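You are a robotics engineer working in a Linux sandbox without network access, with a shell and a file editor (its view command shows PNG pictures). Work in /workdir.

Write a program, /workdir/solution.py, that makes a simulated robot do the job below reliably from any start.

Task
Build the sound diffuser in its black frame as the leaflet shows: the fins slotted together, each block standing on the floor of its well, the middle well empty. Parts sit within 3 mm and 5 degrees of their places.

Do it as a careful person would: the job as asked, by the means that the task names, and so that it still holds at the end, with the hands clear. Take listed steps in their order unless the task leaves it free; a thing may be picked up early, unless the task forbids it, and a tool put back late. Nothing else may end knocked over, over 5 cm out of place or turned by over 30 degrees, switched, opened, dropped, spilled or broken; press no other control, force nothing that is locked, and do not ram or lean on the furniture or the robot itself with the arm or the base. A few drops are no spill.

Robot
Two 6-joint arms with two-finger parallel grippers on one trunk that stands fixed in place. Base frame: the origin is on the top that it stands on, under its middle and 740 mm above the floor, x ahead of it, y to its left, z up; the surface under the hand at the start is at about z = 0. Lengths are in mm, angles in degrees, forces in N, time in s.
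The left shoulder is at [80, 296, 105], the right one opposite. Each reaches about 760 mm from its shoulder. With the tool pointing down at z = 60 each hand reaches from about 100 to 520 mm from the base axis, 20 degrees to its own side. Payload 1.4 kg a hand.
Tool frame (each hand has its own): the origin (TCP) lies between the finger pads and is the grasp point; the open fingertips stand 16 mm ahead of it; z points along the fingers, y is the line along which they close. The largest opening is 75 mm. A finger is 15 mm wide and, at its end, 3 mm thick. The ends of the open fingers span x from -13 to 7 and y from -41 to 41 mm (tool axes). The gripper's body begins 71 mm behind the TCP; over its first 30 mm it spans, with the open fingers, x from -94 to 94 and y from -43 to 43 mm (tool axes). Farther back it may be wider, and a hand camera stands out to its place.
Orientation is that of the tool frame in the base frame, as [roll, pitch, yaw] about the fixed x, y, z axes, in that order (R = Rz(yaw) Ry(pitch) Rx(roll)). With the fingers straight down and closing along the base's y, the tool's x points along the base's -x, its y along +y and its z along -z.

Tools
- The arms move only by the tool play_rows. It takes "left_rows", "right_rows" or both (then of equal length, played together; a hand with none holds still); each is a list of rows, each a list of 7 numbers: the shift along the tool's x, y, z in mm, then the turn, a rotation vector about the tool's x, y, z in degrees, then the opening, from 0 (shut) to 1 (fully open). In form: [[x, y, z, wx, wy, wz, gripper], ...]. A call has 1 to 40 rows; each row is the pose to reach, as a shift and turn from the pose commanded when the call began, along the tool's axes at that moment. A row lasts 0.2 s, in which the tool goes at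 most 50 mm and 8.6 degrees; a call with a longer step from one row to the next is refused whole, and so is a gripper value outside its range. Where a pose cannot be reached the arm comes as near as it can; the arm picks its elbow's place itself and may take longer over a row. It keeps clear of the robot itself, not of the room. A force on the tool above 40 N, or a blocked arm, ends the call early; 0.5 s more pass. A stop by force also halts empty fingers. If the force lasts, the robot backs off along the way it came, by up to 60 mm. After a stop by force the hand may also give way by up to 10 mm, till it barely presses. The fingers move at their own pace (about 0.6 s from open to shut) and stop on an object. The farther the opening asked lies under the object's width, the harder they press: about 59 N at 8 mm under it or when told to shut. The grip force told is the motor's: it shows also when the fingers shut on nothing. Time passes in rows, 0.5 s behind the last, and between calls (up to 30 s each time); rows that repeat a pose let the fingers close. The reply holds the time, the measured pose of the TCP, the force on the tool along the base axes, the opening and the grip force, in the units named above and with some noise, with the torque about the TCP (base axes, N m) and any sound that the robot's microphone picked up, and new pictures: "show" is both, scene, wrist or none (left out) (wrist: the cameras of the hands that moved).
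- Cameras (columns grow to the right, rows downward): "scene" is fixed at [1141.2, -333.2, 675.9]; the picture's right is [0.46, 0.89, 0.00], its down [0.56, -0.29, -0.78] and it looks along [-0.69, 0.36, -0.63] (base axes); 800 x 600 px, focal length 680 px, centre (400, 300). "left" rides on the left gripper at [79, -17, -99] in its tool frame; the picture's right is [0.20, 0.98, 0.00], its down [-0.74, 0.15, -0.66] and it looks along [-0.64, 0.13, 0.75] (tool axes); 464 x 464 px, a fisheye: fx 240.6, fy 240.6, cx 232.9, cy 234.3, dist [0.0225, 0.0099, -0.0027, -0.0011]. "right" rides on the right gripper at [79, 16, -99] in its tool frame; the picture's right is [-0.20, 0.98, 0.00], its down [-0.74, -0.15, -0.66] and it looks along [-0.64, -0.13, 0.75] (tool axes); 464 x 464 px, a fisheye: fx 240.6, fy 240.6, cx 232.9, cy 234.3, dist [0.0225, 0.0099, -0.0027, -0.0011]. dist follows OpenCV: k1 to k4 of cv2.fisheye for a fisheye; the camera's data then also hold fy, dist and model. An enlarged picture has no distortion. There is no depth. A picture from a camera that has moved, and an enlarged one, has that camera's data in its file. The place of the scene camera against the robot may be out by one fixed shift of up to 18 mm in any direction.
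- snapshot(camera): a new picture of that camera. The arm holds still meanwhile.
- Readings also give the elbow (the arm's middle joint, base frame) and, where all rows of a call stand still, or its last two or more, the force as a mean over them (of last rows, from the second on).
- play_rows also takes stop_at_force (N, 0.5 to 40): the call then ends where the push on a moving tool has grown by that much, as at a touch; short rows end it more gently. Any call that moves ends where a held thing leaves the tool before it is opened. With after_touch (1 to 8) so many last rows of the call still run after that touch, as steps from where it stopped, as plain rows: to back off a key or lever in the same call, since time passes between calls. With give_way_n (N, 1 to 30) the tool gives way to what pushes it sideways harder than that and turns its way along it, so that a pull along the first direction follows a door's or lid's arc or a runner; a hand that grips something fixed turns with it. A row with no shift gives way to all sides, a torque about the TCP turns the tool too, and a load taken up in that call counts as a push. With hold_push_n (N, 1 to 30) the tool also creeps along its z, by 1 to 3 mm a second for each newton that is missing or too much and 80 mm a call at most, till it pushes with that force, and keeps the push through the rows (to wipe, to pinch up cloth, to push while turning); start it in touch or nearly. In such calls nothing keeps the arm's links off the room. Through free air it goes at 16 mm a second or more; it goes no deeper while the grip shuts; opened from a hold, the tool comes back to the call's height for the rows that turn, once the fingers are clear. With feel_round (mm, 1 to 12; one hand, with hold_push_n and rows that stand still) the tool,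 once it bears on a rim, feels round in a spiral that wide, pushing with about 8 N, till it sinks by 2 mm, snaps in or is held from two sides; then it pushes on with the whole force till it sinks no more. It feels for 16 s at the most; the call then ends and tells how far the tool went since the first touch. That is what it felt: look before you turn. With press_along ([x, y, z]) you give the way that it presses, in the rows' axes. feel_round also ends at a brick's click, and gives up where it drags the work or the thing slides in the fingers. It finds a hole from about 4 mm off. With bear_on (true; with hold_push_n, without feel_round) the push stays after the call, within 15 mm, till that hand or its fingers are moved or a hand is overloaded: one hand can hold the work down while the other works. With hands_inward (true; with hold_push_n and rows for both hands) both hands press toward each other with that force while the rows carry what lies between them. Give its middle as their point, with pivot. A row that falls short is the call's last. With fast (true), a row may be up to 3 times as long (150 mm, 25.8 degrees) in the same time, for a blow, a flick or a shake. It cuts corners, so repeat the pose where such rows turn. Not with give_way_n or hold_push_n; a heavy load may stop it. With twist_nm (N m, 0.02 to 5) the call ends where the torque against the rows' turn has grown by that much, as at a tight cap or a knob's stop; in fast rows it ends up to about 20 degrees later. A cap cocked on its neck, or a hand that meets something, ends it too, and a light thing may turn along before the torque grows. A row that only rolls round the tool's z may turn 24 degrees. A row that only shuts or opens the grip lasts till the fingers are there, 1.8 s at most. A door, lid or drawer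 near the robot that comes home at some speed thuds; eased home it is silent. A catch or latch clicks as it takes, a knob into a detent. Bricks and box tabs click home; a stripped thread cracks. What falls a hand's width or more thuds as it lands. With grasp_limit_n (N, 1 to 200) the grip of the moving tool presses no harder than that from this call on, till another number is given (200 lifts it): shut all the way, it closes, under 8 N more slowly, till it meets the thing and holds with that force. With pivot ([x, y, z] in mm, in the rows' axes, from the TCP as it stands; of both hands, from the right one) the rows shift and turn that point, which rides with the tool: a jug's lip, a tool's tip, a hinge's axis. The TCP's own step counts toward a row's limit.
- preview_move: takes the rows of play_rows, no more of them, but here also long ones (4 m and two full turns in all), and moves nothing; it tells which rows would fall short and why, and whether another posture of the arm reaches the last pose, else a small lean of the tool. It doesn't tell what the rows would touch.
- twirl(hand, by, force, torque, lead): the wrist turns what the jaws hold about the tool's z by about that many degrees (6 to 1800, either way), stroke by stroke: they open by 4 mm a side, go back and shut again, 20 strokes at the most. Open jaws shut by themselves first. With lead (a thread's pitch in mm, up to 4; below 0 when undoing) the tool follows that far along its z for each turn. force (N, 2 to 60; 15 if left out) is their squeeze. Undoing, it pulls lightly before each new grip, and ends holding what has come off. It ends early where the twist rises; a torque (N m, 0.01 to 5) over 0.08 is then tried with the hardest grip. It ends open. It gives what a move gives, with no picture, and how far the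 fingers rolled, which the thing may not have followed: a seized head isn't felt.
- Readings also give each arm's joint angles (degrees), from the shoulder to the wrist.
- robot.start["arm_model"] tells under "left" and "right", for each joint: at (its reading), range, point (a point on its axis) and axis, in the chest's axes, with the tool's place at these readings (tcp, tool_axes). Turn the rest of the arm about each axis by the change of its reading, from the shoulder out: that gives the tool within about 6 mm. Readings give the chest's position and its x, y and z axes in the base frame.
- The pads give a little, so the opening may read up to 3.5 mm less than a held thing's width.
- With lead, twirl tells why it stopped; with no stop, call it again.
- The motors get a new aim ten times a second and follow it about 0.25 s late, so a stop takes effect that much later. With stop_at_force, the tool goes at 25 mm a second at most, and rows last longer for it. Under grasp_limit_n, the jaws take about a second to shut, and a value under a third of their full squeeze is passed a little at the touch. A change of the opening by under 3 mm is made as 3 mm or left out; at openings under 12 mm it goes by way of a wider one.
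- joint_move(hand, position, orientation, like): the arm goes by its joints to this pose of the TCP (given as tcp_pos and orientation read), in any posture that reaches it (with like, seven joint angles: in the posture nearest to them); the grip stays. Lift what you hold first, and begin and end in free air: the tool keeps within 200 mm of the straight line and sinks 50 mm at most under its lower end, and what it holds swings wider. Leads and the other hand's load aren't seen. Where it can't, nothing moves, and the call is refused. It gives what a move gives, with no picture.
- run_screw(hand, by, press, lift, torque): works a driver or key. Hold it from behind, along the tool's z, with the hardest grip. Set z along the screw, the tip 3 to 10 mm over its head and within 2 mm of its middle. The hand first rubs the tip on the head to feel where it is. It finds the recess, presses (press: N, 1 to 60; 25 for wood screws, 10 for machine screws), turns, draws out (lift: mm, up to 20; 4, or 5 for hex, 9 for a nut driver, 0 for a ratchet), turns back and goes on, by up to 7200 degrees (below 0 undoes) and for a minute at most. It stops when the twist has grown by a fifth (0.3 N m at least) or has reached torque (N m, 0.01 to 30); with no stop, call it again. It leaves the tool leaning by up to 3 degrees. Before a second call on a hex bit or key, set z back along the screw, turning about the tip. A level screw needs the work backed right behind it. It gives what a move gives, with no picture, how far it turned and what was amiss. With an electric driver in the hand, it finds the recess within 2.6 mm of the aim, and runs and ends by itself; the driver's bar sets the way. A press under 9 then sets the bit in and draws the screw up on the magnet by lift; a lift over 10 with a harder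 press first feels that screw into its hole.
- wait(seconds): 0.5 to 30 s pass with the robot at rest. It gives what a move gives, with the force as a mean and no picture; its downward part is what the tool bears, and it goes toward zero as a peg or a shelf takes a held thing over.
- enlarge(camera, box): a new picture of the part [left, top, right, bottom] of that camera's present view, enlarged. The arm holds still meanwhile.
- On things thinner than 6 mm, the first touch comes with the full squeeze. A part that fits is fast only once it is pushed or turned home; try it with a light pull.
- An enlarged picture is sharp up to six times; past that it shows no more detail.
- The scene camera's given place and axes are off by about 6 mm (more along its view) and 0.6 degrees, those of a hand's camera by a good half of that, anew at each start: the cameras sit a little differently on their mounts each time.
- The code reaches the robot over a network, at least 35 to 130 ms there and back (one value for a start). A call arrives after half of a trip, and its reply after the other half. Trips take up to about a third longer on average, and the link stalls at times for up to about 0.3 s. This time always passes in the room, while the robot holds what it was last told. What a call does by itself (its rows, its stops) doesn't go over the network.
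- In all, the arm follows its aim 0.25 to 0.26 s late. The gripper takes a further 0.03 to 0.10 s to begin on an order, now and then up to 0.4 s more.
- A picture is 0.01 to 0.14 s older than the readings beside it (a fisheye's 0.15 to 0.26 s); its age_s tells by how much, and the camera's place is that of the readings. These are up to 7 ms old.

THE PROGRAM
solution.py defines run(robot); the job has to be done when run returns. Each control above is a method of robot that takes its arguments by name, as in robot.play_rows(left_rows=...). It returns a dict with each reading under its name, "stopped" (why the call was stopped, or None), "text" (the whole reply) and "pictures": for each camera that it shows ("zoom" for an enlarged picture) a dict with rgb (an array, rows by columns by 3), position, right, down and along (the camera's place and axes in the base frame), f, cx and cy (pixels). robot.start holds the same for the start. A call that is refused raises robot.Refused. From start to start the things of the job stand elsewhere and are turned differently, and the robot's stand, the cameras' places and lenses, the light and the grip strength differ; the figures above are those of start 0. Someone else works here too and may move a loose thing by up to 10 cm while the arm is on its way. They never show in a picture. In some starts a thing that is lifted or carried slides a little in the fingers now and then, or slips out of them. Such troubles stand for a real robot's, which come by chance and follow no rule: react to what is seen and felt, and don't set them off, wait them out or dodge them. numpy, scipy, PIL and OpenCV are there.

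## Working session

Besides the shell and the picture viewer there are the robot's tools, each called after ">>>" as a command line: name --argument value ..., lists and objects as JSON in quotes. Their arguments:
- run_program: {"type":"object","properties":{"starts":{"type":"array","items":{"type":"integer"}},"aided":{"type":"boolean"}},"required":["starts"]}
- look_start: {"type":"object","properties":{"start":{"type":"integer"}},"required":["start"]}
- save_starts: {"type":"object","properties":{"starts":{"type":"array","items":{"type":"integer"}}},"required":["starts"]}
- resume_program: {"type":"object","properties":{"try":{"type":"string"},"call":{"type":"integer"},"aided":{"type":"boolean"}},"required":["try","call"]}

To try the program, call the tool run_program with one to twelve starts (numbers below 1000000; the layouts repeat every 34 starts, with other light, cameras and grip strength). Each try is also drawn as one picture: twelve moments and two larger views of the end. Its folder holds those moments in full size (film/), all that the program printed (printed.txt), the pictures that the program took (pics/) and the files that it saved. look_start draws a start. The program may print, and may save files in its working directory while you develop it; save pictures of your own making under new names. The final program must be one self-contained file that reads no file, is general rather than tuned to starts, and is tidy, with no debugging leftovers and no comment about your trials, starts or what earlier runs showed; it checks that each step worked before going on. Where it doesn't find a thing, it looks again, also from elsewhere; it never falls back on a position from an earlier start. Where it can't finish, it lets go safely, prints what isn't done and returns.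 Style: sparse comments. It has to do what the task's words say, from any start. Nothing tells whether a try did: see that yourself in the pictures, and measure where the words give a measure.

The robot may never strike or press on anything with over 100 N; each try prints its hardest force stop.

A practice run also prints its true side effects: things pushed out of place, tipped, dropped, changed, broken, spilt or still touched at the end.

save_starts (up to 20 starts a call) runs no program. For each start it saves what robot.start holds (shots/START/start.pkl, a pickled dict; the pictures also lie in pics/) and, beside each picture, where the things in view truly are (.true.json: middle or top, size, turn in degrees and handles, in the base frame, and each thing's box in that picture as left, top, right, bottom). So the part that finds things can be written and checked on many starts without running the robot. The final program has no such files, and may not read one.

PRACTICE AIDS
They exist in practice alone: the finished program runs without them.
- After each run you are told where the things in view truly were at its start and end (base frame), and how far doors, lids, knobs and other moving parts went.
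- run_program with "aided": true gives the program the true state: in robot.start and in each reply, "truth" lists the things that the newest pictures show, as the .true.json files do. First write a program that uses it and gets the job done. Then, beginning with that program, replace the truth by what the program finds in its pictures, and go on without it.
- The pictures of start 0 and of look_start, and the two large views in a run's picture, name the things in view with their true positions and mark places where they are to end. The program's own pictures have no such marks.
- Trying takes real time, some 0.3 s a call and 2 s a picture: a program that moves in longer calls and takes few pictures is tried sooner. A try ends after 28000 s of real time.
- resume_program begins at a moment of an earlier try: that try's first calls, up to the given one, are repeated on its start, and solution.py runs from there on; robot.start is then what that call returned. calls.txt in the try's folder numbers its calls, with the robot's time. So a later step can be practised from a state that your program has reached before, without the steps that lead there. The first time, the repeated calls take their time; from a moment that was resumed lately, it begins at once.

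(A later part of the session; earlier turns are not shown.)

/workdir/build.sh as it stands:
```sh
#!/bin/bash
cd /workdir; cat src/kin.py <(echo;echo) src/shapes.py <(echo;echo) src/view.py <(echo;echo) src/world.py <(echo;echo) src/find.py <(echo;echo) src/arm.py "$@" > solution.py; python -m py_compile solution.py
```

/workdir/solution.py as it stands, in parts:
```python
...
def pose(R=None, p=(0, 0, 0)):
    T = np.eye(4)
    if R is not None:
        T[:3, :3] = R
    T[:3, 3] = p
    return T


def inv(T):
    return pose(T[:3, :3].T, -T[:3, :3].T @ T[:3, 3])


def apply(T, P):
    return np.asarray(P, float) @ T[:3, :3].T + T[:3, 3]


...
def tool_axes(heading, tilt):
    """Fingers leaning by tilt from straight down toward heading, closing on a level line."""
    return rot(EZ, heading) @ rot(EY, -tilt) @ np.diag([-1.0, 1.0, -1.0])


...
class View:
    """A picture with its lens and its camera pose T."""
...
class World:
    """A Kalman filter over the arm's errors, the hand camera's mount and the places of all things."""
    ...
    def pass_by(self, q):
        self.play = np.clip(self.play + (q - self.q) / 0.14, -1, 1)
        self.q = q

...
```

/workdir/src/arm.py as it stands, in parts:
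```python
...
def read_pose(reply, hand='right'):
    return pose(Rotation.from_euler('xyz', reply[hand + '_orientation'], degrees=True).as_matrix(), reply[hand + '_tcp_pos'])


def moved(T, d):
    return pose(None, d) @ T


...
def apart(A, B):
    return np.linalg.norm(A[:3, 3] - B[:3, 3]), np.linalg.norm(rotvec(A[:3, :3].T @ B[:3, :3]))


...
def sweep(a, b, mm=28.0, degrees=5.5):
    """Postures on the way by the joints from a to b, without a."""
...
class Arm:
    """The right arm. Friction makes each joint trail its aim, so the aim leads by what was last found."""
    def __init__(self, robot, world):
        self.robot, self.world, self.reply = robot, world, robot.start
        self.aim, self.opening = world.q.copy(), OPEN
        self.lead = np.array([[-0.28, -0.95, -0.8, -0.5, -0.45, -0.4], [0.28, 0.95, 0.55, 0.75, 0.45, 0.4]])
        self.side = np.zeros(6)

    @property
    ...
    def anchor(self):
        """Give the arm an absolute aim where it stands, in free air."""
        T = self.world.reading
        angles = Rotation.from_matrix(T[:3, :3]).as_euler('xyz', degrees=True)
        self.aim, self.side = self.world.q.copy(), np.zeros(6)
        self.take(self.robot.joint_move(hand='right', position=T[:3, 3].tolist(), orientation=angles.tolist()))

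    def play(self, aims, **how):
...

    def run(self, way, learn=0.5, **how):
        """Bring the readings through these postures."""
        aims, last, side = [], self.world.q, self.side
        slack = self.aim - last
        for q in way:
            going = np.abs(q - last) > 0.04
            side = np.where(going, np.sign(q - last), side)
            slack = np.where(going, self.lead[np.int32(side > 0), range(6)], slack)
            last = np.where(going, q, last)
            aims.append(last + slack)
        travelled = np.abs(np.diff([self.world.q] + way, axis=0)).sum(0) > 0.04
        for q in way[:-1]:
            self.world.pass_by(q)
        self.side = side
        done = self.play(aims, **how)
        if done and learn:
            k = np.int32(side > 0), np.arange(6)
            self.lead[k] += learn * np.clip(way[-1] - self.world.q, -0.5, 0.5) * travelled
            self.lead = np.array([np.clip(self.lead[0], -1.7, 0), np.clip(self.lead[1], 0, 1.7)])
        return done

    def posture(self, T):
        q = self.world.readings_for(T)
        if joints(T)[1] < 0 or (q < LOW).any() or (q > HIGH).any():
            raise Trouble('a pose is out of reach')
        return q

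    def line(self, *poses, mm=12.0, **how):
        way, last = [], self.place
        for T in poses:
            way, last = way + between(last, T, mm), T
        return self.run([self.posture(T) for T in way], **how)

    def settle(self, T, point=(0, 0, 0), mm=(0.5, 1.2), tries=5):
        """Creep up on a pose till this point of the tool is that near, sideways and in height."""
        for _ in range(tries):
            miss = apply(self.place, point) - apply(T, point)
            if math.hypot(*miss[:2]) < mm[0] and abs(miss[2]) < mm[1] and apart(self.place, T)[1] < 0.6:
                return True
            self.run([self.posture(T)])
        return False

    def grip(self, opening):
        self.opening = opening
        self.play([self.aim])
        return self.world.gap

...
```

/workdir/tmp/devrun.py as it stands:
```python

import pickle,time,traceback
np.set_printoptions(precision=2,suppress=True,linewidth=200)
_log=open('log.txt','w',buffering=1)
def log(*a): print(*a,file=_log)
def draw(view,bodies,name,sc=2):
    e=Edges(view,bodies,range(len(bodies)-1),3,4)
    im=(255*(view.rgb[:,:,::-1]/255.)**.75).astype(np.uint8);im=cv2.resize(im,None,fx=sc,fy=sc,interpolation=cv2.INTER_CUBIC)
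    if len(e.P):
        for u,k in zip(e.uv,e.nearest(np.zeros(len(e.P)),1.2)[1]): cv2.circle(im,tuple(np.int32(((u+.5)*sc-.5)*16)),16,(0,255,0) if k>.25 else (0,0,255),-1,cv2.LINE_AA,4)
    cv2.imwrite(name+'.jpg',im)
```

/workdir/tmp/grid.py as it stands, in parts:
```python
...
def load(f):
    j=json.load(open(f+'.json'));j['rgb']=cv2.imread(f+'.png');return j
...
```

```bash
cd /workdir; cat runs/013_start17/log.txt
```

```text
t: 3.0
left_tcp_pos: [356.5, 320.5, 397.2]
left_orientation: [179.7, 54.3, -179.6]
left_ft_force: [-1.9, -1.9, -3.4]
left_ft_torque: [0.02, 0.04, 0.07]
left_finger_gap: 75.0
left_gripper_force: 0.0
left_joint angles: [-5.7, -7.9, 0.0, 56.6, 77.1, 86.0, -3.1]
left_elbow: [44.1, 297.9, 366.8]
right_tcp_pos: [398.7, -294.8, 125.4]
right_orientation: [179.4, -0.3, 179.8]
right_ft_force: [-0.2, 0.0, -0.2]
right_ft_torque: [0.03, 0.0, 0.01]
right_finger_gap: 75.0
right_gripper_force: 0.2
right_joint angles: [0.5, 25.3, 0.0, 73.5, 81.5, 89.4, 0.7]
right_elbow: [193.1, -299.2, 343.9]
chest position: [-0.1, 0.0, 105.2]
chest axes: [[1.0, 0.0, 0.0], [0.0, 1.0, 0.0], [0.0, 0.0, 1.0]]
frame 0.5861868487175765 256 2.921863596686174 [-2.16 12.66  3.86] [ 0.86 -0.18  0.32]
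rack 0.5021082685605825 321 3.45937165225757 [ 2.85 -2.05  0.94] [ 0.12 -0.29  0.04]
[-0.42 -3.12 -0.45  1.37  0.52 -3.16  0.1   0.47  0.21 -0.    0.    0.14  0.07]
frame 0.536409977040327 395 2.1213415278131076 [-0.77 -3.28 -0.92] [-0.58  0.45  0.01]
rack 0.4545086146908787 197 1.6847548137166708 [ 0.   -0.68  0.84] [-0.07 -0.16 -0.14]
[-0.43 -2.91 -0.05  1.21  0.12 -3.03  0.1   0.38  0.17  0.13  0.    0.15  0.08]
frame 0.5346250340090271 174 2.729872223008416 [-1.05  3.96  1.46] [0.36 0.09 0.34]
rack 0.49286389782149104 202 2.402311382767147 [-0.24 -1.36  0.62] [-0.18 -0.14 -0.04]
[-0.49 -2.3  -0.67  1.38 -0.02 -3.39  0.09  0.38  0.24  0.11  0.    0.09  0.11]
[[-1.0, 0.3, 0.5], [1.8, -1.0, -0.3], [0.1, -0.4, 0.2], [0.1, -0.2, 0.1], [0.1, -0.2, 0.1], [-1.2, -0.2, 0.2]] [-0.3  -0.83 -0.87 -0.44 -0.65 -0.29  0.16  0.87  0.21  0.87  0.33  0.34]
[[-0.5, 0.1, 1.0], [1.4, 0.2, 2.4], [1.7, 0.3, 0.0], [-3.6, -0.1, -2.0], [4.9, 0.3, 2.9], [1.1, 0.3, 0.4]] [-0.3  -0.84 -0.37 -0.59 -0.5  -0.28  0.23  0.51  0.25  0.58  0.39  0.35]
[[0.1, 0.0, -1.2], [-0.8, -0.0, -0.7], [-1.8, -1.0, -0.8], [-1.1, -0.2, -0.7], [-1.3, -0.2, -0.9], [0.2, -0.1, -1.5]] [-0.22 -0.87 -1.55 -0.49 -0.43 -0.25  0.14  1.42  0.13  1.41  0.26  0.26]
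[[2.5, 0.4, 1.4], [1.5, 0.3, 1.5], [0.2, 0.1, 0.8], [0.3, 0.1, 0.8], [-0.4, 0.0, -0.4], [-1.1, -0.1, -6.1]] [-0.16 -1.18 -1.55 -0.8  -0.36 -0.25  0.28  1.17  0.66  1.41  0.7   0.35]
[[-0.8, -0.5, 1.0], [6.5, 0.3, 0.8], [-8.2, -1.2, -5.3], [5.9, 0.2, 3.6], [-8.2, -1.0, -3.0], [0.5, 0.1, -0.7]] [-0.16 -1.04 -1.08 -0.68 -0.42 -0.25  0.23  0.85  0.41  0.99  0.7   0.5 ]
[[-0.1, -0.7, -0.7], [-0.4, -0.2, 1.9], [2.6, 1.6, 1.8], [-1.8, 0.6, 1.7], [-1.2, 0.7, -1.7], [-0.4, 0.1, -1.0]] [-0.19 -1.19 -0.89 -0.91 -0.39 -0.27  0.28  0.71  0.96  0.53  0.57  0.41]
[[-4.0, -1.4, -3.1], [4.2, 1.2, 5.4], [1.5, 0.4, -0.3], [1.4, 0.6, 0.2], [-1.1, -0.3, 0.3], [1.1, -0.1, 1.4]] [-0.09 -1.02 -0.61 -0.83 -0.41 -0.46  0.18  0.69  0.65  0.38  0.51  0.3 ]
[[2.2, -0.9, 0.5], [-3.4, -0.7, -4.0], [1.1, 1.2, 0.4], [-0.4, 1.0, 0.1], [0.4, 0.6, 0.7], [1.6, 1.2, 3.0]] [-0.14 -1.13 -0.49 -0.74 -0.35 -0.38  0.22  0.68  0.45  0.39  0.57  0.24]
[[0.5, 1.2, 0.2], [-0.5, -0.7, -0.5], [-0.4, -0.0, -0.1], [0.9, 0.0, 1.2], [1.6, 0.6, 2.1], [-0.1, 0.7, 1.3]] [-0.09 -0.86 -0.41 -0.63 -0.35 -0.32  0.12  0.61  0.36  0.4   0.57  0.17]
[[-0.9, 0.1, -0.4], [0.4, 0.5, -0.6], [0.5, 0.5, -0.5], [-1.5, 0.2, -0.8], [-0.7, -0.2, -2.0], [-0.6, 0.5, 0.1]] [-0.21 -0.68 -0.91 -0.36 -0.42 -0.34  0.12  1.02  0.    0.9   0.57  0.18]
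70 [ 689.67 -279.46   68.27] [0.08 0.43 0.15] cam [ 560.35 -273.52   52.57] 55.050252114012444 [-1.4, 0.1, 0.8] [-0.05, 0.08, -0.02] True
60 [ 691.92 -280.34   62.6 ] [ 0.11 -0.37 -0.05] cam [ 562.85 -273.93   45.09] 47.6053675028285 [4.1, 0.0, 2.2] [-0.03, 0.11, 0.0] True
55 [ 690.32 -281.27   55.08] [-0.19  0.12 -0.32] cam [ 561.14 -274.35   38.66] 41.15450242907093 [5.4, 0.8, 1.4] [0.0, 0.1, -0.09] True
50 [ 690.01 -280.9    50.45] [-0.18  0.01 -0.26] cam [ 560.85 -274.11   33.78] 36.283972049300694 [-5.6, 0.0, 1.4] [0.01, 0.18, -0.04] True
46 [ 689.98 -280.6    45.93] [-0.19  0.   -0.22] cam [ 560.82 -273.9    29.24] 31.745080535621305 [0.3, -0.5, 2.2] [0.01, 0.06, -0.05] True
42 [ 689.81 -280.6    42.1 ] [-0.19 -0.01 -0.22] cam [ 560.66 -273.9    25.4 ] 27.902451574420773 [2.0, 0.6, 1.8] [-0.02, 0.07, -0.08] True
38 [ 689.76 -280.48   38.28] [-0.18 -0.01 -0.23] cam [ 560.6  -273.77   21.56] 24.061982829492933 [0.3, -0.2, 1.9] [-0.02, 0.08, -0.06] True
34 [ 688.94 -280.98   35.26] [-0.19 -0.02 -0.26] cam [ 559.79 -274.2    18.51] 21.019325770569118 [0.6, 0.3, 1.7] [0.02, 0.06, -0.07] True
30 [ 688.65 -280.98   31.83] [-0.18  0.27 -0.26] cam [ 559.42 -274.19   15.76] 18.24718061042695 [0.3, -0.6, 3.9] [-0.05, 0.84, 0.06] True
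26 [ 688.77 -281.02   31.33] [-0.18  0.27 -0.24] cam [ 559.53 -274.29   15.25] 17.739934702674997 [1.4, 0.5, 7.0] [-0.06, 1.37, -0.04] True
22 [ 688.78 -280.94   31.13] [-0.17  0.27 -0.24] cam [ 559.54 -274.2    15.05] 17.54453872664105 [0.5, -0.8, 9.1] [-0.07, 1.58, 0.0] True
```

```bash
cd /workdir
python - <<'E'
s=open('src/arm.py').read()
a=s.index("    def run(self");b=s.index("    def posture")
s=s[:a]+'''    def run(self, way, learn=0.2, **how):
        """Bring the readings through these postures."""
        aims, last = [], self.world.q
        slack, travel = self.aim - last, np.zeros(6)
        for q in way:
            step = np.where(np.abs(q - last) > 0.05, q - last, 0)
            travel = np.where(step * travel < 0, 0, travel) + step
            slack = np.where(step, self.lead[np.int32(step > 0), range(6)], slack)
            last = last + step
            aims.append(last + slack)
        for q in way[:-1]:
            self.world.pass_by(q)
        done = self.play(aims, **how)
        if done:
            gain = learn * (np.abs(travel) > 1.5)
            self.lead[np.int32(travel > 0), range(6)] += gain * np.clip(last - self.world.q, -0.5, 0.5)
        return done

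'''+s[b:]
a=s.index("    def settle(self");b=s.index("    def grip")
s=s[:a]+'''    def settle(self, T, point=(0, 0, 0), mm=(0.6, 1.5), back=(0, 0, 10), tries=4):
        """Come to a pose, again and again if need be, till this point of the tool is that near, sideways and in height."""
        aim = T
        for k in range(tries + 1):
            miss = apply(self.place, point) - apply(T, point)
            if math.hypot(*miss[:2]) < mm[0] and abs(miss[2]) < mm[1] and apart(self.place, T)[1] < 0.8:
                return True
            if k == tries:
                return False
            if k:
                aim = moved(aim, -0.8 * miss)
            self.line(moved(aim, back), aim, mm=4, learn=0)

'''+s[b:]
s=s.replace("        self.side = np.zeros(6)\n","").replace("self.aim, self.side = self.world.q.copy(), np.zeros(6)","self.aim = self.world.q.copy()")
s=s.replace("[[-0.28, -0.95, -0.8, -0.5, -0.45, -0.4], [0.28, 0.95, 0.55, 0.75, 0.45, 0.4]]","[[-0.25, -0.9, -0.75, -0.5, -0.45, -0.33], [0.25, 0.9, 0.4, 0.7, 0.45, 0.33]]")
open('src/arm.py','w').write(s)
E
cat > tmp/exp4.py <<'E'
def go(arm,T):
    arm.run(sweep(arm.world.q,arm.posture(T)))
def run(robot):
    r=robot.start
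    w=World(read_pose(r),inv(read_pose(r))@View(r['pictures']['right']).T);arm=Arm(robot,w)
    arm.anchor()
    rng=np.random.default_rng(0)
    for i in range(12):
        T=pose(tool_axes(rng.uniform(-10,10),rng.uniform(15,30)),np.array([520,-260,130])+rng.uniform(-40,40,3));p=T[:3,:3].T@[0,0,-60]
        arm.line(T);E=[apply(arm.place,p)-apply(T,p)];log('   e',arm.aim-w.q);aim=T
        for k in range(3):
            if k: aim=moved(aim,-.8*E[-1])
            arm.line(moved(aim,(0,0,10)),aim,mm=4,learn=0);E.append(apply(arm.place,p)-apply(T,p))
        for z in (3,6,9,12):
            U=moved(T,(0,0,-z));arm.line(moved(aim,(0,0,-z)),mm=3,learn=0);E.append(apply(arm.place,p)-apply(U,p))
        log(np.round(np.array(E),1).tolist())
    log(arm.lead)
E
./build.sh tmp/devrun.py tmp/exp4.py
```

```text
(no output)
```

>>> run_program --starts '[3]'

```text
start 3: the program crashed; ended at 23 s after 17 calls; force stops 0; side effects: none; picture: runs/014_start3/film.png
truly, at the start (base frame, mm): diffuser frame middle [515.0, -78.0, 18.0], turned -8.0 degrees; long fin middle [760.0, 37.0, 22.0], turned 0.0 degrees; long fin middle [760.0, 75.0, 22.0], turned 0.0 degrees; short fin middle [760.0, -115.0, 22.0], turned 0.0 degrees; short fin middle [760.0, -77.0, 22.0], turned 0.0 degrees; short fin middle [760.0, -39.0, 22.0], turned 0.0 degrees; short fin middle [760.0, -1.0, 22.0], turned 0.0 degrees; maple diffuser block middle [345.0, -199.0, 25.0], turned 19.0 degrees; maple diffuser block middle [262.0, -204.0, 25.0], turned 14.0 degrees; maple diffuser block middle [331.0, -140.0, 25.0], turned -1.0 degrees; maple diffuser block middle [350.0, -75.0, 25.0], turned 10.0 degrees; bamboo diffuser block middle [268.0, -27.0, 34.0], turned -3.0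 degrees; bamboo diffuser block middle [210.0, -44.0, 34.0], turned 0.0 degrees; bamboo diffuser block middle [106.0, -127.0, 34.0], turned 29.0 degrees; padauk diffuser block middle [327.0, 48.0, 43.0], turned -7.0 degrees; padauk diffuser block middle [259.0, 54.0, 43.0], turned -10.0 degrees
truly, at the end (base frame, mm): diffuser frame middle [515.0, -78.0, 18.0], turned -8.0 degrees; long fin middle [760.0, 37.0, 22.0], turned 0.0 degrees; long fin middle [760.0, 75.0, 22.0], turned 0.0 degrees; short fin middle [760.0, -115.0, 22.0], turned 0.0 degrees; short fin middle [760.0, -77.0, 22.0], turned 0.0 degrees; short fin middle [760.0, -39.0, 22.0], turned 0.0 degrees; short fin middle [760.0, -1.0, 22.0], turned 0.0 degrees; maple diffuser block middle [345.0, -199.0, 25.0], turned 19.0 degrees; maple diffuser block middle [262.0, -204.0, 25.0], turned 14.0 degrees; maple diffuser block middle [331.0, -140.0, 25.0], turned -1.0 degrees; maple diffuser block middle [350.0, -75.0, 25.0], turned 10.0 degrees; bamboo diffuser block middle [268.0, -27.0, 34.0], turned -3.0 degrees; bamboo diffuser block middle [210.0, -44.0, 34.0], turned 0.0 degrees; bamboo diffuser block middle [106.0, -127.0, 34.0], turned 29.0 degrees; padauk diffuser block middle [327.0, 48.0, 43.0], turned -7.0 degrees; padauk diffuser block middle [259.0, 54.0, 43.0], turned -10.0 degrees
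Traceback (most recent call last):
  File "solution.py", line 815, in run
    arm.line(T);E=[apply(arm.place,p)-apply(T,p)];log('   e',arm.aim-w.q);aim=T
    ~~~~~~~~^^^
  File "solution.py", line 772, in line
    return self.run([self.posture(T) for T in way], **how)
                     ~~~~~~~~~~~~^^^
  File "solution.py", line 765, in posture
    raise Trouble('a pose is out of reach')
<run_path>.Trouble: a pose is out of reach
```

```bash
cd /workdir; cat runs/014_start3/log.txt
```

```text
   e [-0.1   0.69 -0.65 -0.52 -0.35 -0.17]
[[0.3, 0.1, -1.0], [0.2, -0.2, -0.7], [-0.1, -0.1, 0.5], [-0.7, -0.4, -1.2], [-1.0, 0.7, 0.6], [0.5, 0.8, 0.5], [0.4, 0.9, 1.2], [-0.1, 0.3, 0.5]]
   e [ 0.32  0.12  0.75 -0.29 -0.29 -0.28]
[[0.4, -2.4, 0.3], [-1.1, 0.0, -0.8], [-0.3, 0.2, -1.4], [-0.1, 0.9, -0.3], [-0.1, 0.6, -1.2], [3.8, 0.5, 2.0], [1.4, 0.3, 1.2], [0.0, -0.4, 0.2]]
```

```bash
cd /workdir; python - <<'E'
s=open('tmp/exp4.py').read()
s=s.replace("rng.uniform(15,30)),np.array([520,-260,130])","rng.uniform(18,32)),np.array([500,-260,105])")
s=s.replace("    arm.anchor()\n","""    arm.anchor();D=[];play=arm.play
    def rec(aims,**k):
        a,q=arm.aim,w.q;ok=play(aims,**k);D.append((a,q,np.array(aims),w.q));return ok
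    arm.play=rec
""")
s+="    pickle.dump(D,open('log.pkl','wb'))\n"
s=s.replace(";log('   e',arm.aim-w.q)","")
open('tmp/exp4.py','w').write(s)
E
./build.sh tmp/devrun.py tmp/exp4.py
```

```text
(no output)
```

>>> run_program --starts '[3]'

```text
start 3: the program ran to its end; ended at 123 s after 97 calls; force stops 0; side effects: none; picture: runs/015_start3/film.png
truly, at the start (base frame, mm): diffuser frame middle [515.0, -78.0, 18.0], turned -8.0 degrees; long fin middle [760.0, 37.0, 22.0], turned 0.0 degrees; long fin middle [760.0, 75.0, 22.0], turned 0.0 degrees; short fin middle [760.0, -115.0, 22.0], turned 0.0 degrees; short fin middle [760.0, -77.0, 22.0], turned 0.0 degrees; short fin middle [760.0, -39.0, 22.0], turned 0.0 degrees; short fin middle [760.0, -1.0, 22.0], turned 0.0 degrees; maple diffuser block middle [345.0, -199.0, 25.0], turned 19.0 degrees; maple diffuser block middle [262.0, -204.0, 25.0], turned 14.0 degrees; maple diffuser block middle [331.0, -140.0, 25.0], turned -1.0 degrees; maple diffuser block middle [350.0, -75.0, 25.0], turned 10.0 degrees; bamboo diffuser block middle [268.0, -27.0, 34.0], turned -3.0 degrees; bamboo diffuser block middle [210.0, -44.0, 34.0], turned 0.0 degrees; bamboo diffuser block middle [106.0, -127.0, 34.0], turned 29.0 degrees; padauk diffuser block middle [327.0, 48.0, 43.0], turned -7.0 degrees; padauk diffuser block middle [259.0, 54.0, 43.0], turned -10.0 degrees
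truly, at the end (base frame, mm): diffuser frame middle [515.0, -78.0, 18.0], turned -8.0 degrees; long fin middle [760.0, 37.0, 22.0], turned 0.0 degrees; long fin middle [760.0, 75.0, 22.0], turned 0.0 degrees; short fin middle [760.0, -115.0, 22.0], turned 0.0 degrees; short fin middle [760.0, -77.0, 22.0], turned 0.0 degrees; short fin middle [760.0, -39.0, 22.0], turned 0.0 degrees; short fin middle [760.0, -1.0, 22.0], turned 0.0 degrees; maple diffuser block middle [345.0, -199.0, 25.0], turned 19.0 degrees; maple diffuser block middle [262.0, -204.0, 25.0], turned 14.0 degrees; maple diffuser block middle [331.0, -140.0, 25.0], turned -1.0 degrees; maple diffuser block middle [350.0, -75.0, 25.0], turned 10.0 degrees; bamboo diffuser block middle [268.0, -27.0, 34.0], turned -3.0 degrees; bamboo diffuser block middle [210.0, -44.0, 34.0], turned 0.0 degrees; bamboo diffuser block middle [106.0, -127.0, 34.0], turned 29.0 degrees; padauk diffuser block middle [327.0, 48.0, 43.0], turned -7.0 degrees; padauk diffuser block middle [259.0, 54.0, 43.0], turned -10.0 degrees
```

```bash
cd /workdir; cat runs/015_start3/log.txt; cat > tmp/t16.py <<'E'
exec(open('tmp/dev.py').read())
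D=pickle.load(open('runs/015_start3/log.pkl','rb'))
out=[]
for j in range(6):
    im=np.full((450,500,3),255,np.uint8)
    for k in range(-3,4): cv2.line(im,(250+k*80,0),(250+k*80,450),(200,200,200) if k else (0,0,0));cv2.line(im,(0,225+k*75),(500,225+k*75),(200,200,200) if k else (0,0,0))
    for i,(a,q,A,q1) in enumerate(D):
        x=np.clip(A[-1,j]-q[j],-3,3);y=A[-1,j]-q1[j]
        cv2.circle(im,(int(250+x*80),int(225-y*150)),3,(255,0,0) if i%8==0 else (0,150,0) if i%8<4 else (0,0,255),-1)
    out.append(im)
cv2.imwrite('tmp/a.jpg',np.vstack([np.hstack(out[:3]),np.hstack(out[3:])]))
E
python tmp/t16.py
```

```text
[[-1.4, -0.2, 1.4], [0.4, 0.3, 2.3], [0.5, -0.9, 1.2], [-1.1, 0.1, -3.7], [-0.0, 0.5, -2.0], [1.0, 0.8, -4.1], [0.6, 0.6, -3.2], [0.8, 0.6, -1.5]]
[[0.5, -2.1, 0.2], [0.4, 0.3, -1.1], [-0.8, 0.8, -0.2], [-0.4, 0.4, 0.3], [-0.1, -1.2, 0.5], [-0.3, -1.2, 0.1], [-0.6, -1.3, -0.0], [0.4, -1.4, 1.0]]
[[0.4, -0.5, 0.5], [-0.2, -0.3, -2.1], [-0.1, -0.4, -0.2], [-0.2, -0.1, -0.3], [0.3, -0.1, 0.7], [0.0, -0.1, 0.2], [0.7, -0.1, 0.3], [0.0, -0.0, -0.2]]
[[0.3, 0.6, 0.2], [1.2, -0.5, 0.0], [-0.8, 0.4, -0.2], [-0.2, 0.6, -1.0], [-0.8, 0.5, -0.5], [-0.8, -0.3, 0.9], [-0.4, -0.7, -2.5], [-1.1, -0.4, -1.3]]
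[[-0.5, -0.5, -0.3], [-0.2, 0.1, -0.7], [0.2, 0.6, 2.2], [-0.4, 0.4, -3.5], [0.6, -0.6, -1.5], [0.7, -0.8, -0.9], [1.1, -1.3, -1.8], [0.2, -0.4, -2.7]]
[[-0.3, -0.5, -0.4], [0.4, 0.1, 1.4], [-0.8, 0.0, -1.1], [-0.4, 1.1, -1.3], [0.3, 1.0, 0.9], [0.3, 0.8, 2.1], [0.2, 0.1, 1.7], [1.5, -0.3, 0.4]]
[[0.2, -3.0, 0.1], [-1.2, 0.7, 1.2], [1.4, 1.4, -2.0], [0.4, -1.4, 2.5], [1.2, -1.7, -0.2], [-0.8, -2.9, -1.3], [0.4, -2.1, 0.7], [0.5, -1.9, -0.1]]
[[-1.0, 0.2, 0.1], [-0.5, -0.0, -0.9], [1.2, 0.6, 3.2], [-1.4, -0.8, -2.2], [-0.7, -0.8, 0.0], [-0.8, -0.4, 0.1], [-1.5, -0.9, -1.9], [-1.5, -0.4, -2.7]]
[[-1.7, -0.0, -3.2], [0.6, -0.3, 2.4], [-0.6, -0.3, -0.3], [-0.0, 0.6, -2.3], [0.3, 0.7, -2.9], [0.3, 0.9, -2.2], [0.0, 0.9, -2.4], [0.2, 0.4, -2.0]]
[[1.0, 2.2, -1.2], [-0.5, -0.3, -0.6], [0.3, 1.1, 0.6], [0.4, -1.1, -0.7], [0.5, -0.8, 0.8], [0.1, -1.3, -1.0], [0.3, -0.4, -0.5], [-0.4, -0.6, -1.2]]
[[0.2, 0.2, -1.7], [-1.3, 0.3, -0.6], [1.6, -0.6, 4.0], [0.2, -0.3, -2.0], [0.0, 0.8, -1.1], [-0.5, 0.6, -4.8], [-0.8, -0.4, -3.6], [-2.3, 0.8, -6.7]]
[[0.8, -1.3, -0.7], [-0.4, 0.9, -1.3], [1.3, 0.8, 2.7], [-0.6, -2.0, -1.8], [-1.6, -2.0, -1.4], [-1.3, -1.3, -0.1], [-0.3, -0.9, 0.1], [-0.4, -1.9, -1.0]]
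[[-0.29 -0.99 -0.79 -0.59 -0.58 -0.39]
 [ 0.29  0.83  0.45  0.69  0.54  0.31]]
```

View /workdir/tmp/a.jpg

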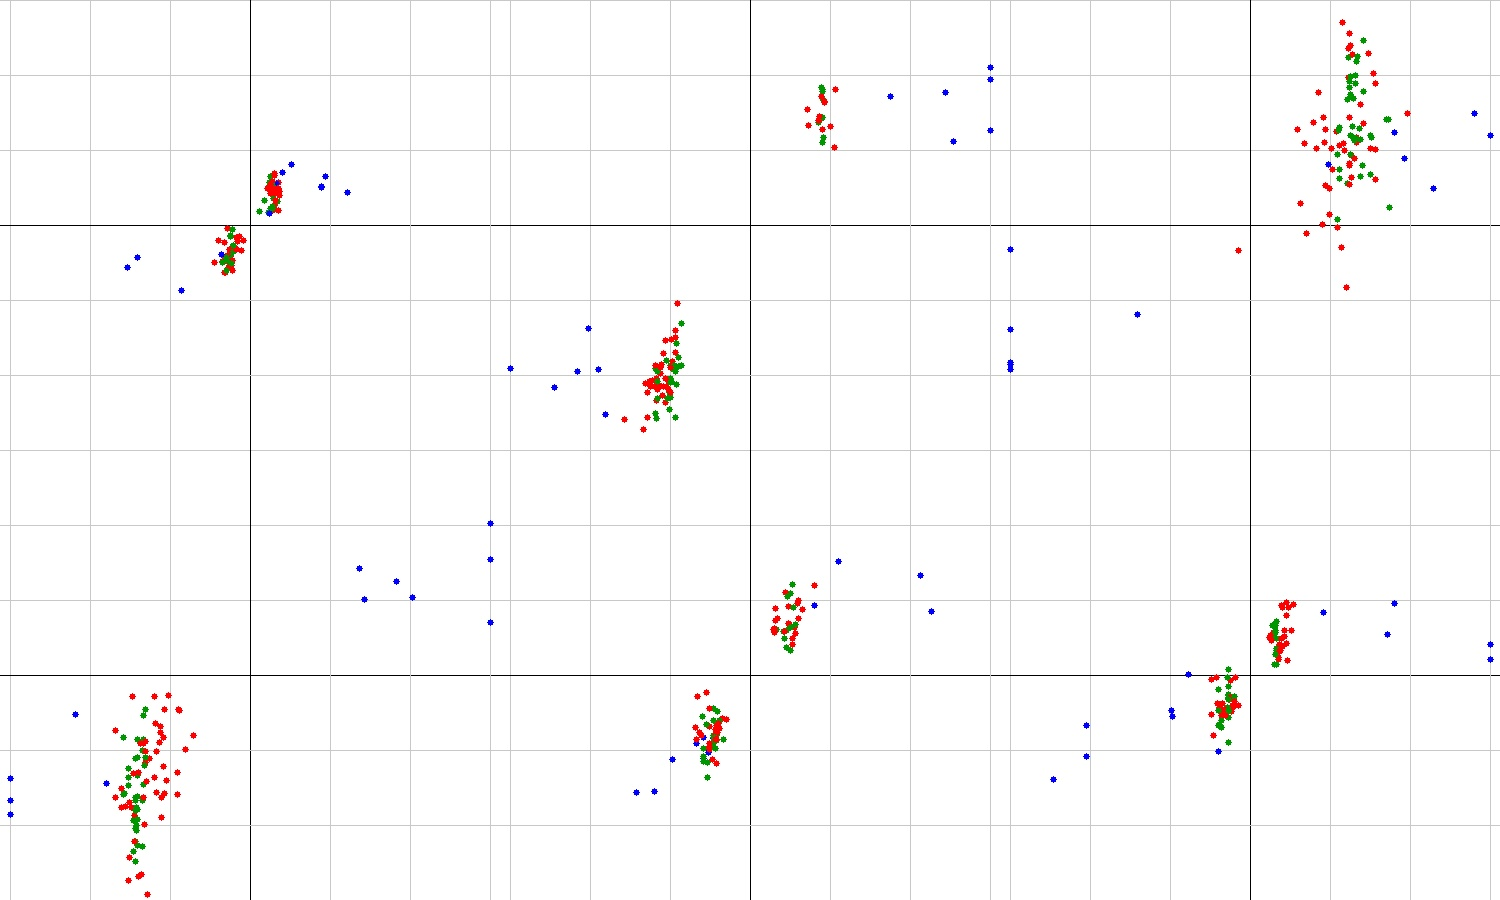

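```bash
cd /workdir; cat > tmp/t17.py <<'E'
exec(open('tmp/dev.py').read())
D=pickle.load(open('runs/015_start3/log.pkl','rb'))
E=np.array([A[-1]-q1 for a,q,A,q1 in D])
for t in (0,4,8,10):
    for a,q,A,q1 in D[t*8:t*8+8]: print(len(A),'aimstep',(A[-1]-a)[:5],'moved',(q1-q)[:5],'e',(A[-1]-q1)[:5])
    print()
print(np.corrcoef(E[np.arange(len(E))%8>0].T))
E
python tmp/t17.py; sed -n 1,12p runs/015_start3/calls.txt
```

```text
7 aimstep [ -0.75  -8.8    7.31 -24.27  -0.79] moved [-0.16 -1.33  1.48 -3.61 -0.03] e [-0.2  -0.69  0.45 -0.84 -0.56]
6 aimstep [-0.12  0.09  0.01 -0.07  0.02] moved [-0.07  0.08  0.12 -0.2  -0.16] e [-0.15 -0.94  1.11 -1.14 -0.24]
5 aimstep [ 0.   -0.11  0.56 -0.46  0.84] moved [-0.02 -0.2   0.38 -0.51  0.26] e [-0.16 -0.66  0.84 -0.83  0.19]
5 aimstep [ 0.56 -0.14  0.35 -0.25 -0.72] moved [ 0.14 -0.01  0.94 -0.83 -0.22] e [ 0.11 -0.89  0.28 -0.5  -0.23]
1 aimstep [ 0.26 -0.03  0.71 -0.69  0.76] moved [ 0.17 -0.39  0.92 -1.05  0.33] e [ 0.2  -0.52  0.07 -0.15  0.21]
2 aimstep [-0.5   1.74  0.7  -0.69 -0.76] moved [-0.25  0.54 -0.04 -0.3  -0.16] e [-0.03  0.51  0.63 -0.4  -0.34]
1 aimstep [-0.27 -1.77  0.69 -0.68  0.  ] moved [-0.06 -0.21  0.78 -0.67 -0.05] e [-0.24 -1.04  0.55 -0.42 -0.29]
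1 aimstep [ 0.   -0.    0.68 -0.68  0.  ] moved [ 0.01  0.03  0.25 -0.28  0.01] e [-0.25 -1.08  0.98 -0.82 -0.3 ]

4 aimstep [  2.87  15.26 -29.87  27.16  -0.61] moved [ 0.64  3.98 -8.22  6.91 -0.16] e [ 0.25  0.97 -0.92  0.77 -0.42]
6 aimstep [ 0.   -1.72  1.09 -1.22  0.  ] moved [-0.04  0.22  0.52 -0.46 -0.08] e [ 0.28 -1.23  0.89 -0.97 -0.3 ]
6 aimstep [ 0.    0.07 -0.24  0.16  0.  ] moved [ 0.11  0.1   0.19 -0.19  0.1 ] e [ 0.18 -1.12  1.23 -1.25 -0.43]
5 aimstep [-0.56 -0.12  0.6  -0.49 -0.08] moved [-0.17  0.14  1.01 -0.88 -0.15] e [-0.07 -1.15  0.4  -0.55 -0.3 ]
1 aimstep [-0.28 -0.1   0.84 -0.74  0.83] moved [-0.11 -0.17  0.52 -0.59  0.28] e [-0.24 -1.08  0.72 -0.71  0.25]
1 aimstep [ 0.   -0.09  0.82 -0.74 -0.75] moved [-0.08  0.01  0.53 -0.51 -0.28] e [-0.17 -1.17  1.01 -0.93 -0.23]
2 aimstep [ 0.49 -0.08  0.8  -0.73  0.75] moved [ 0.19 -0.04  0.6  -0.68  0.14] e [ 0.1  -1.02  0.53 -0.45  0.35]
1 aimstep [ 0.23 -0.06  0.78 -0.72  0.  ] moved [ 0.16 -0.01  0.87 -0.66 -0.03] e [ 0.16 -1.08  0.44 -0.51  0.38]

5 aimstep [-6.21 -6.9   3.62  4.45 -4.88] moved [-1.25 -0.54  0.57  0.92 -0.64] e [-0.28 -1.26  0.4   0.5  -0.78]
7 aimstep [-0.04 -0.04 -0.02 -1.29 -0.07] moved [ 0.03 -0.02  0.27 -0.38  0.15] e [-0.26 -0.95  0.99 -1.04 -0.69]
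5 aimstep [ 0.   -0.13  0.6  -0.49  0.09] moved [-0.06  0.06  0.29 -0.27  0.05] e [-0.24 -1.04  0.96 -1.14 -0.58]
6 aimstep [ 0.58  2.03 -0.23  0.11  0.  ] moved [ 0.17  0.34  0.33 -0.41 -0.21] e [ 0.11  0.58  0.92 -1.01 -0.33]
1 aimstep [ 0.23 -1.89  0.66 -0.67  0.98] moved [ 0.1  -0.26  1.27 -1.31  0.21] e [ 0.24 -1.06  0.3  -0.37  0.44]
1 aimstep [ 0.    0.    0.65 -0.67  0.  ] moved [-0.01  0.13  0.31 -0.34 -0.11] e [ 0.25 -1.18  0.64 -0.7   0.55]
1 aimstep [ 0.    0.06  0.63 -0.67  0.05] moved [ 0.04 -0.14  0.95 -0.91  0.12] e [ 0.21 -0.99  0.32 -0.45  0.48]
1 aimstep [ 0.    0.    0.62 -0.66  0.  ] moved [-0.03 -0.04  0.68 -0.73  0.02] e [ 0.24 -0.95  0.27 -0.38  0.45]

3 aimstep [ 0.    6.42 -2.2  -3.98  0.79] moved [ 0.17  1.99 -0.81 -1.07  0.34] e [ 0.08  0.56 -0.6  -0.73  0.46]
6 aimstep [ 0.   -1.85  1.29 -0.01  0.  ] moved [ 0.02  0.05  0.75 -0.49 -0.05] e [ 0.09 -1.05  0.58 -0.97  0.52]
6 aimstep [-0.45  0.24 -0.57  0.29  0.  ] moved [-0.07 -0.14  0.22 -0.29  0.35] e [-0.22 -0.9   1.12 -1.17  0.16]
4 aimstep [ 0.   -0.38  1.35 -0.97 -1.04] moved [-0.07  0.13  0.37 -0.48 -0.04] e [-0.14 -1.16  0.94 -0.97 -0.55]
2 aimstep [ 0.   -0.02  0.71 -0.69 -0.14] moved [-0.06 -0.23  0.45 -0.39 -0.25] e [-0.08 -0.86  0.63 -0.78 -0.39]
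2 aimstep [ 0.    1.81  0.7  -0.69  1.09] moved [ 0.03  0.04  0.91 -0.84  0.11] e [-0.11  0.86  0.   -0.23  0.5 ]
1 aimstep [ 0.    0.    0.68 -0.68  0.1 ] moved [ 0.06  0.16  0.14 -0.12  0.22] e [-0.17  0.7   0.54 -0.79  0.38]
1 aimstep [ 0.   -1.82  0.67 -0.68 -1.05] moved [-0.09 -0.17  1.62 -1.33 -0.33] e [-0.08 -0.95 -0.42 -0.14 -0.35]

[[ 1.    0.1  -0.25  0.26  0.46  0.31]
 [ 0.1   1.   -0.3   0.34 -0.11 -0.04]
 [-0.25 -0.3   1.   -0.9  -0.27 -0.04]
 [ 0.26  0.34 -0.9   1.    0.35  0.07]
 [ 0.46 -0.11 -0.27  0.35  1.    0.29]
 [ 0.31 -0.04 -0.04  0.07  0.29  1.  ]]
1 0.8 s joint_move
2 2.8 s play_rows
3 4.5 s play_rows
4 6.1 s play_rows
5 7.7 s play_rows
6 8.4 s play_rows
7 9.4 s play_rows
8 10.1 s play_rows
9 10.9 s play_rows
10 12.9 s play_rows
11 14.6 s play_rows
12 16.6 s play_rows
```

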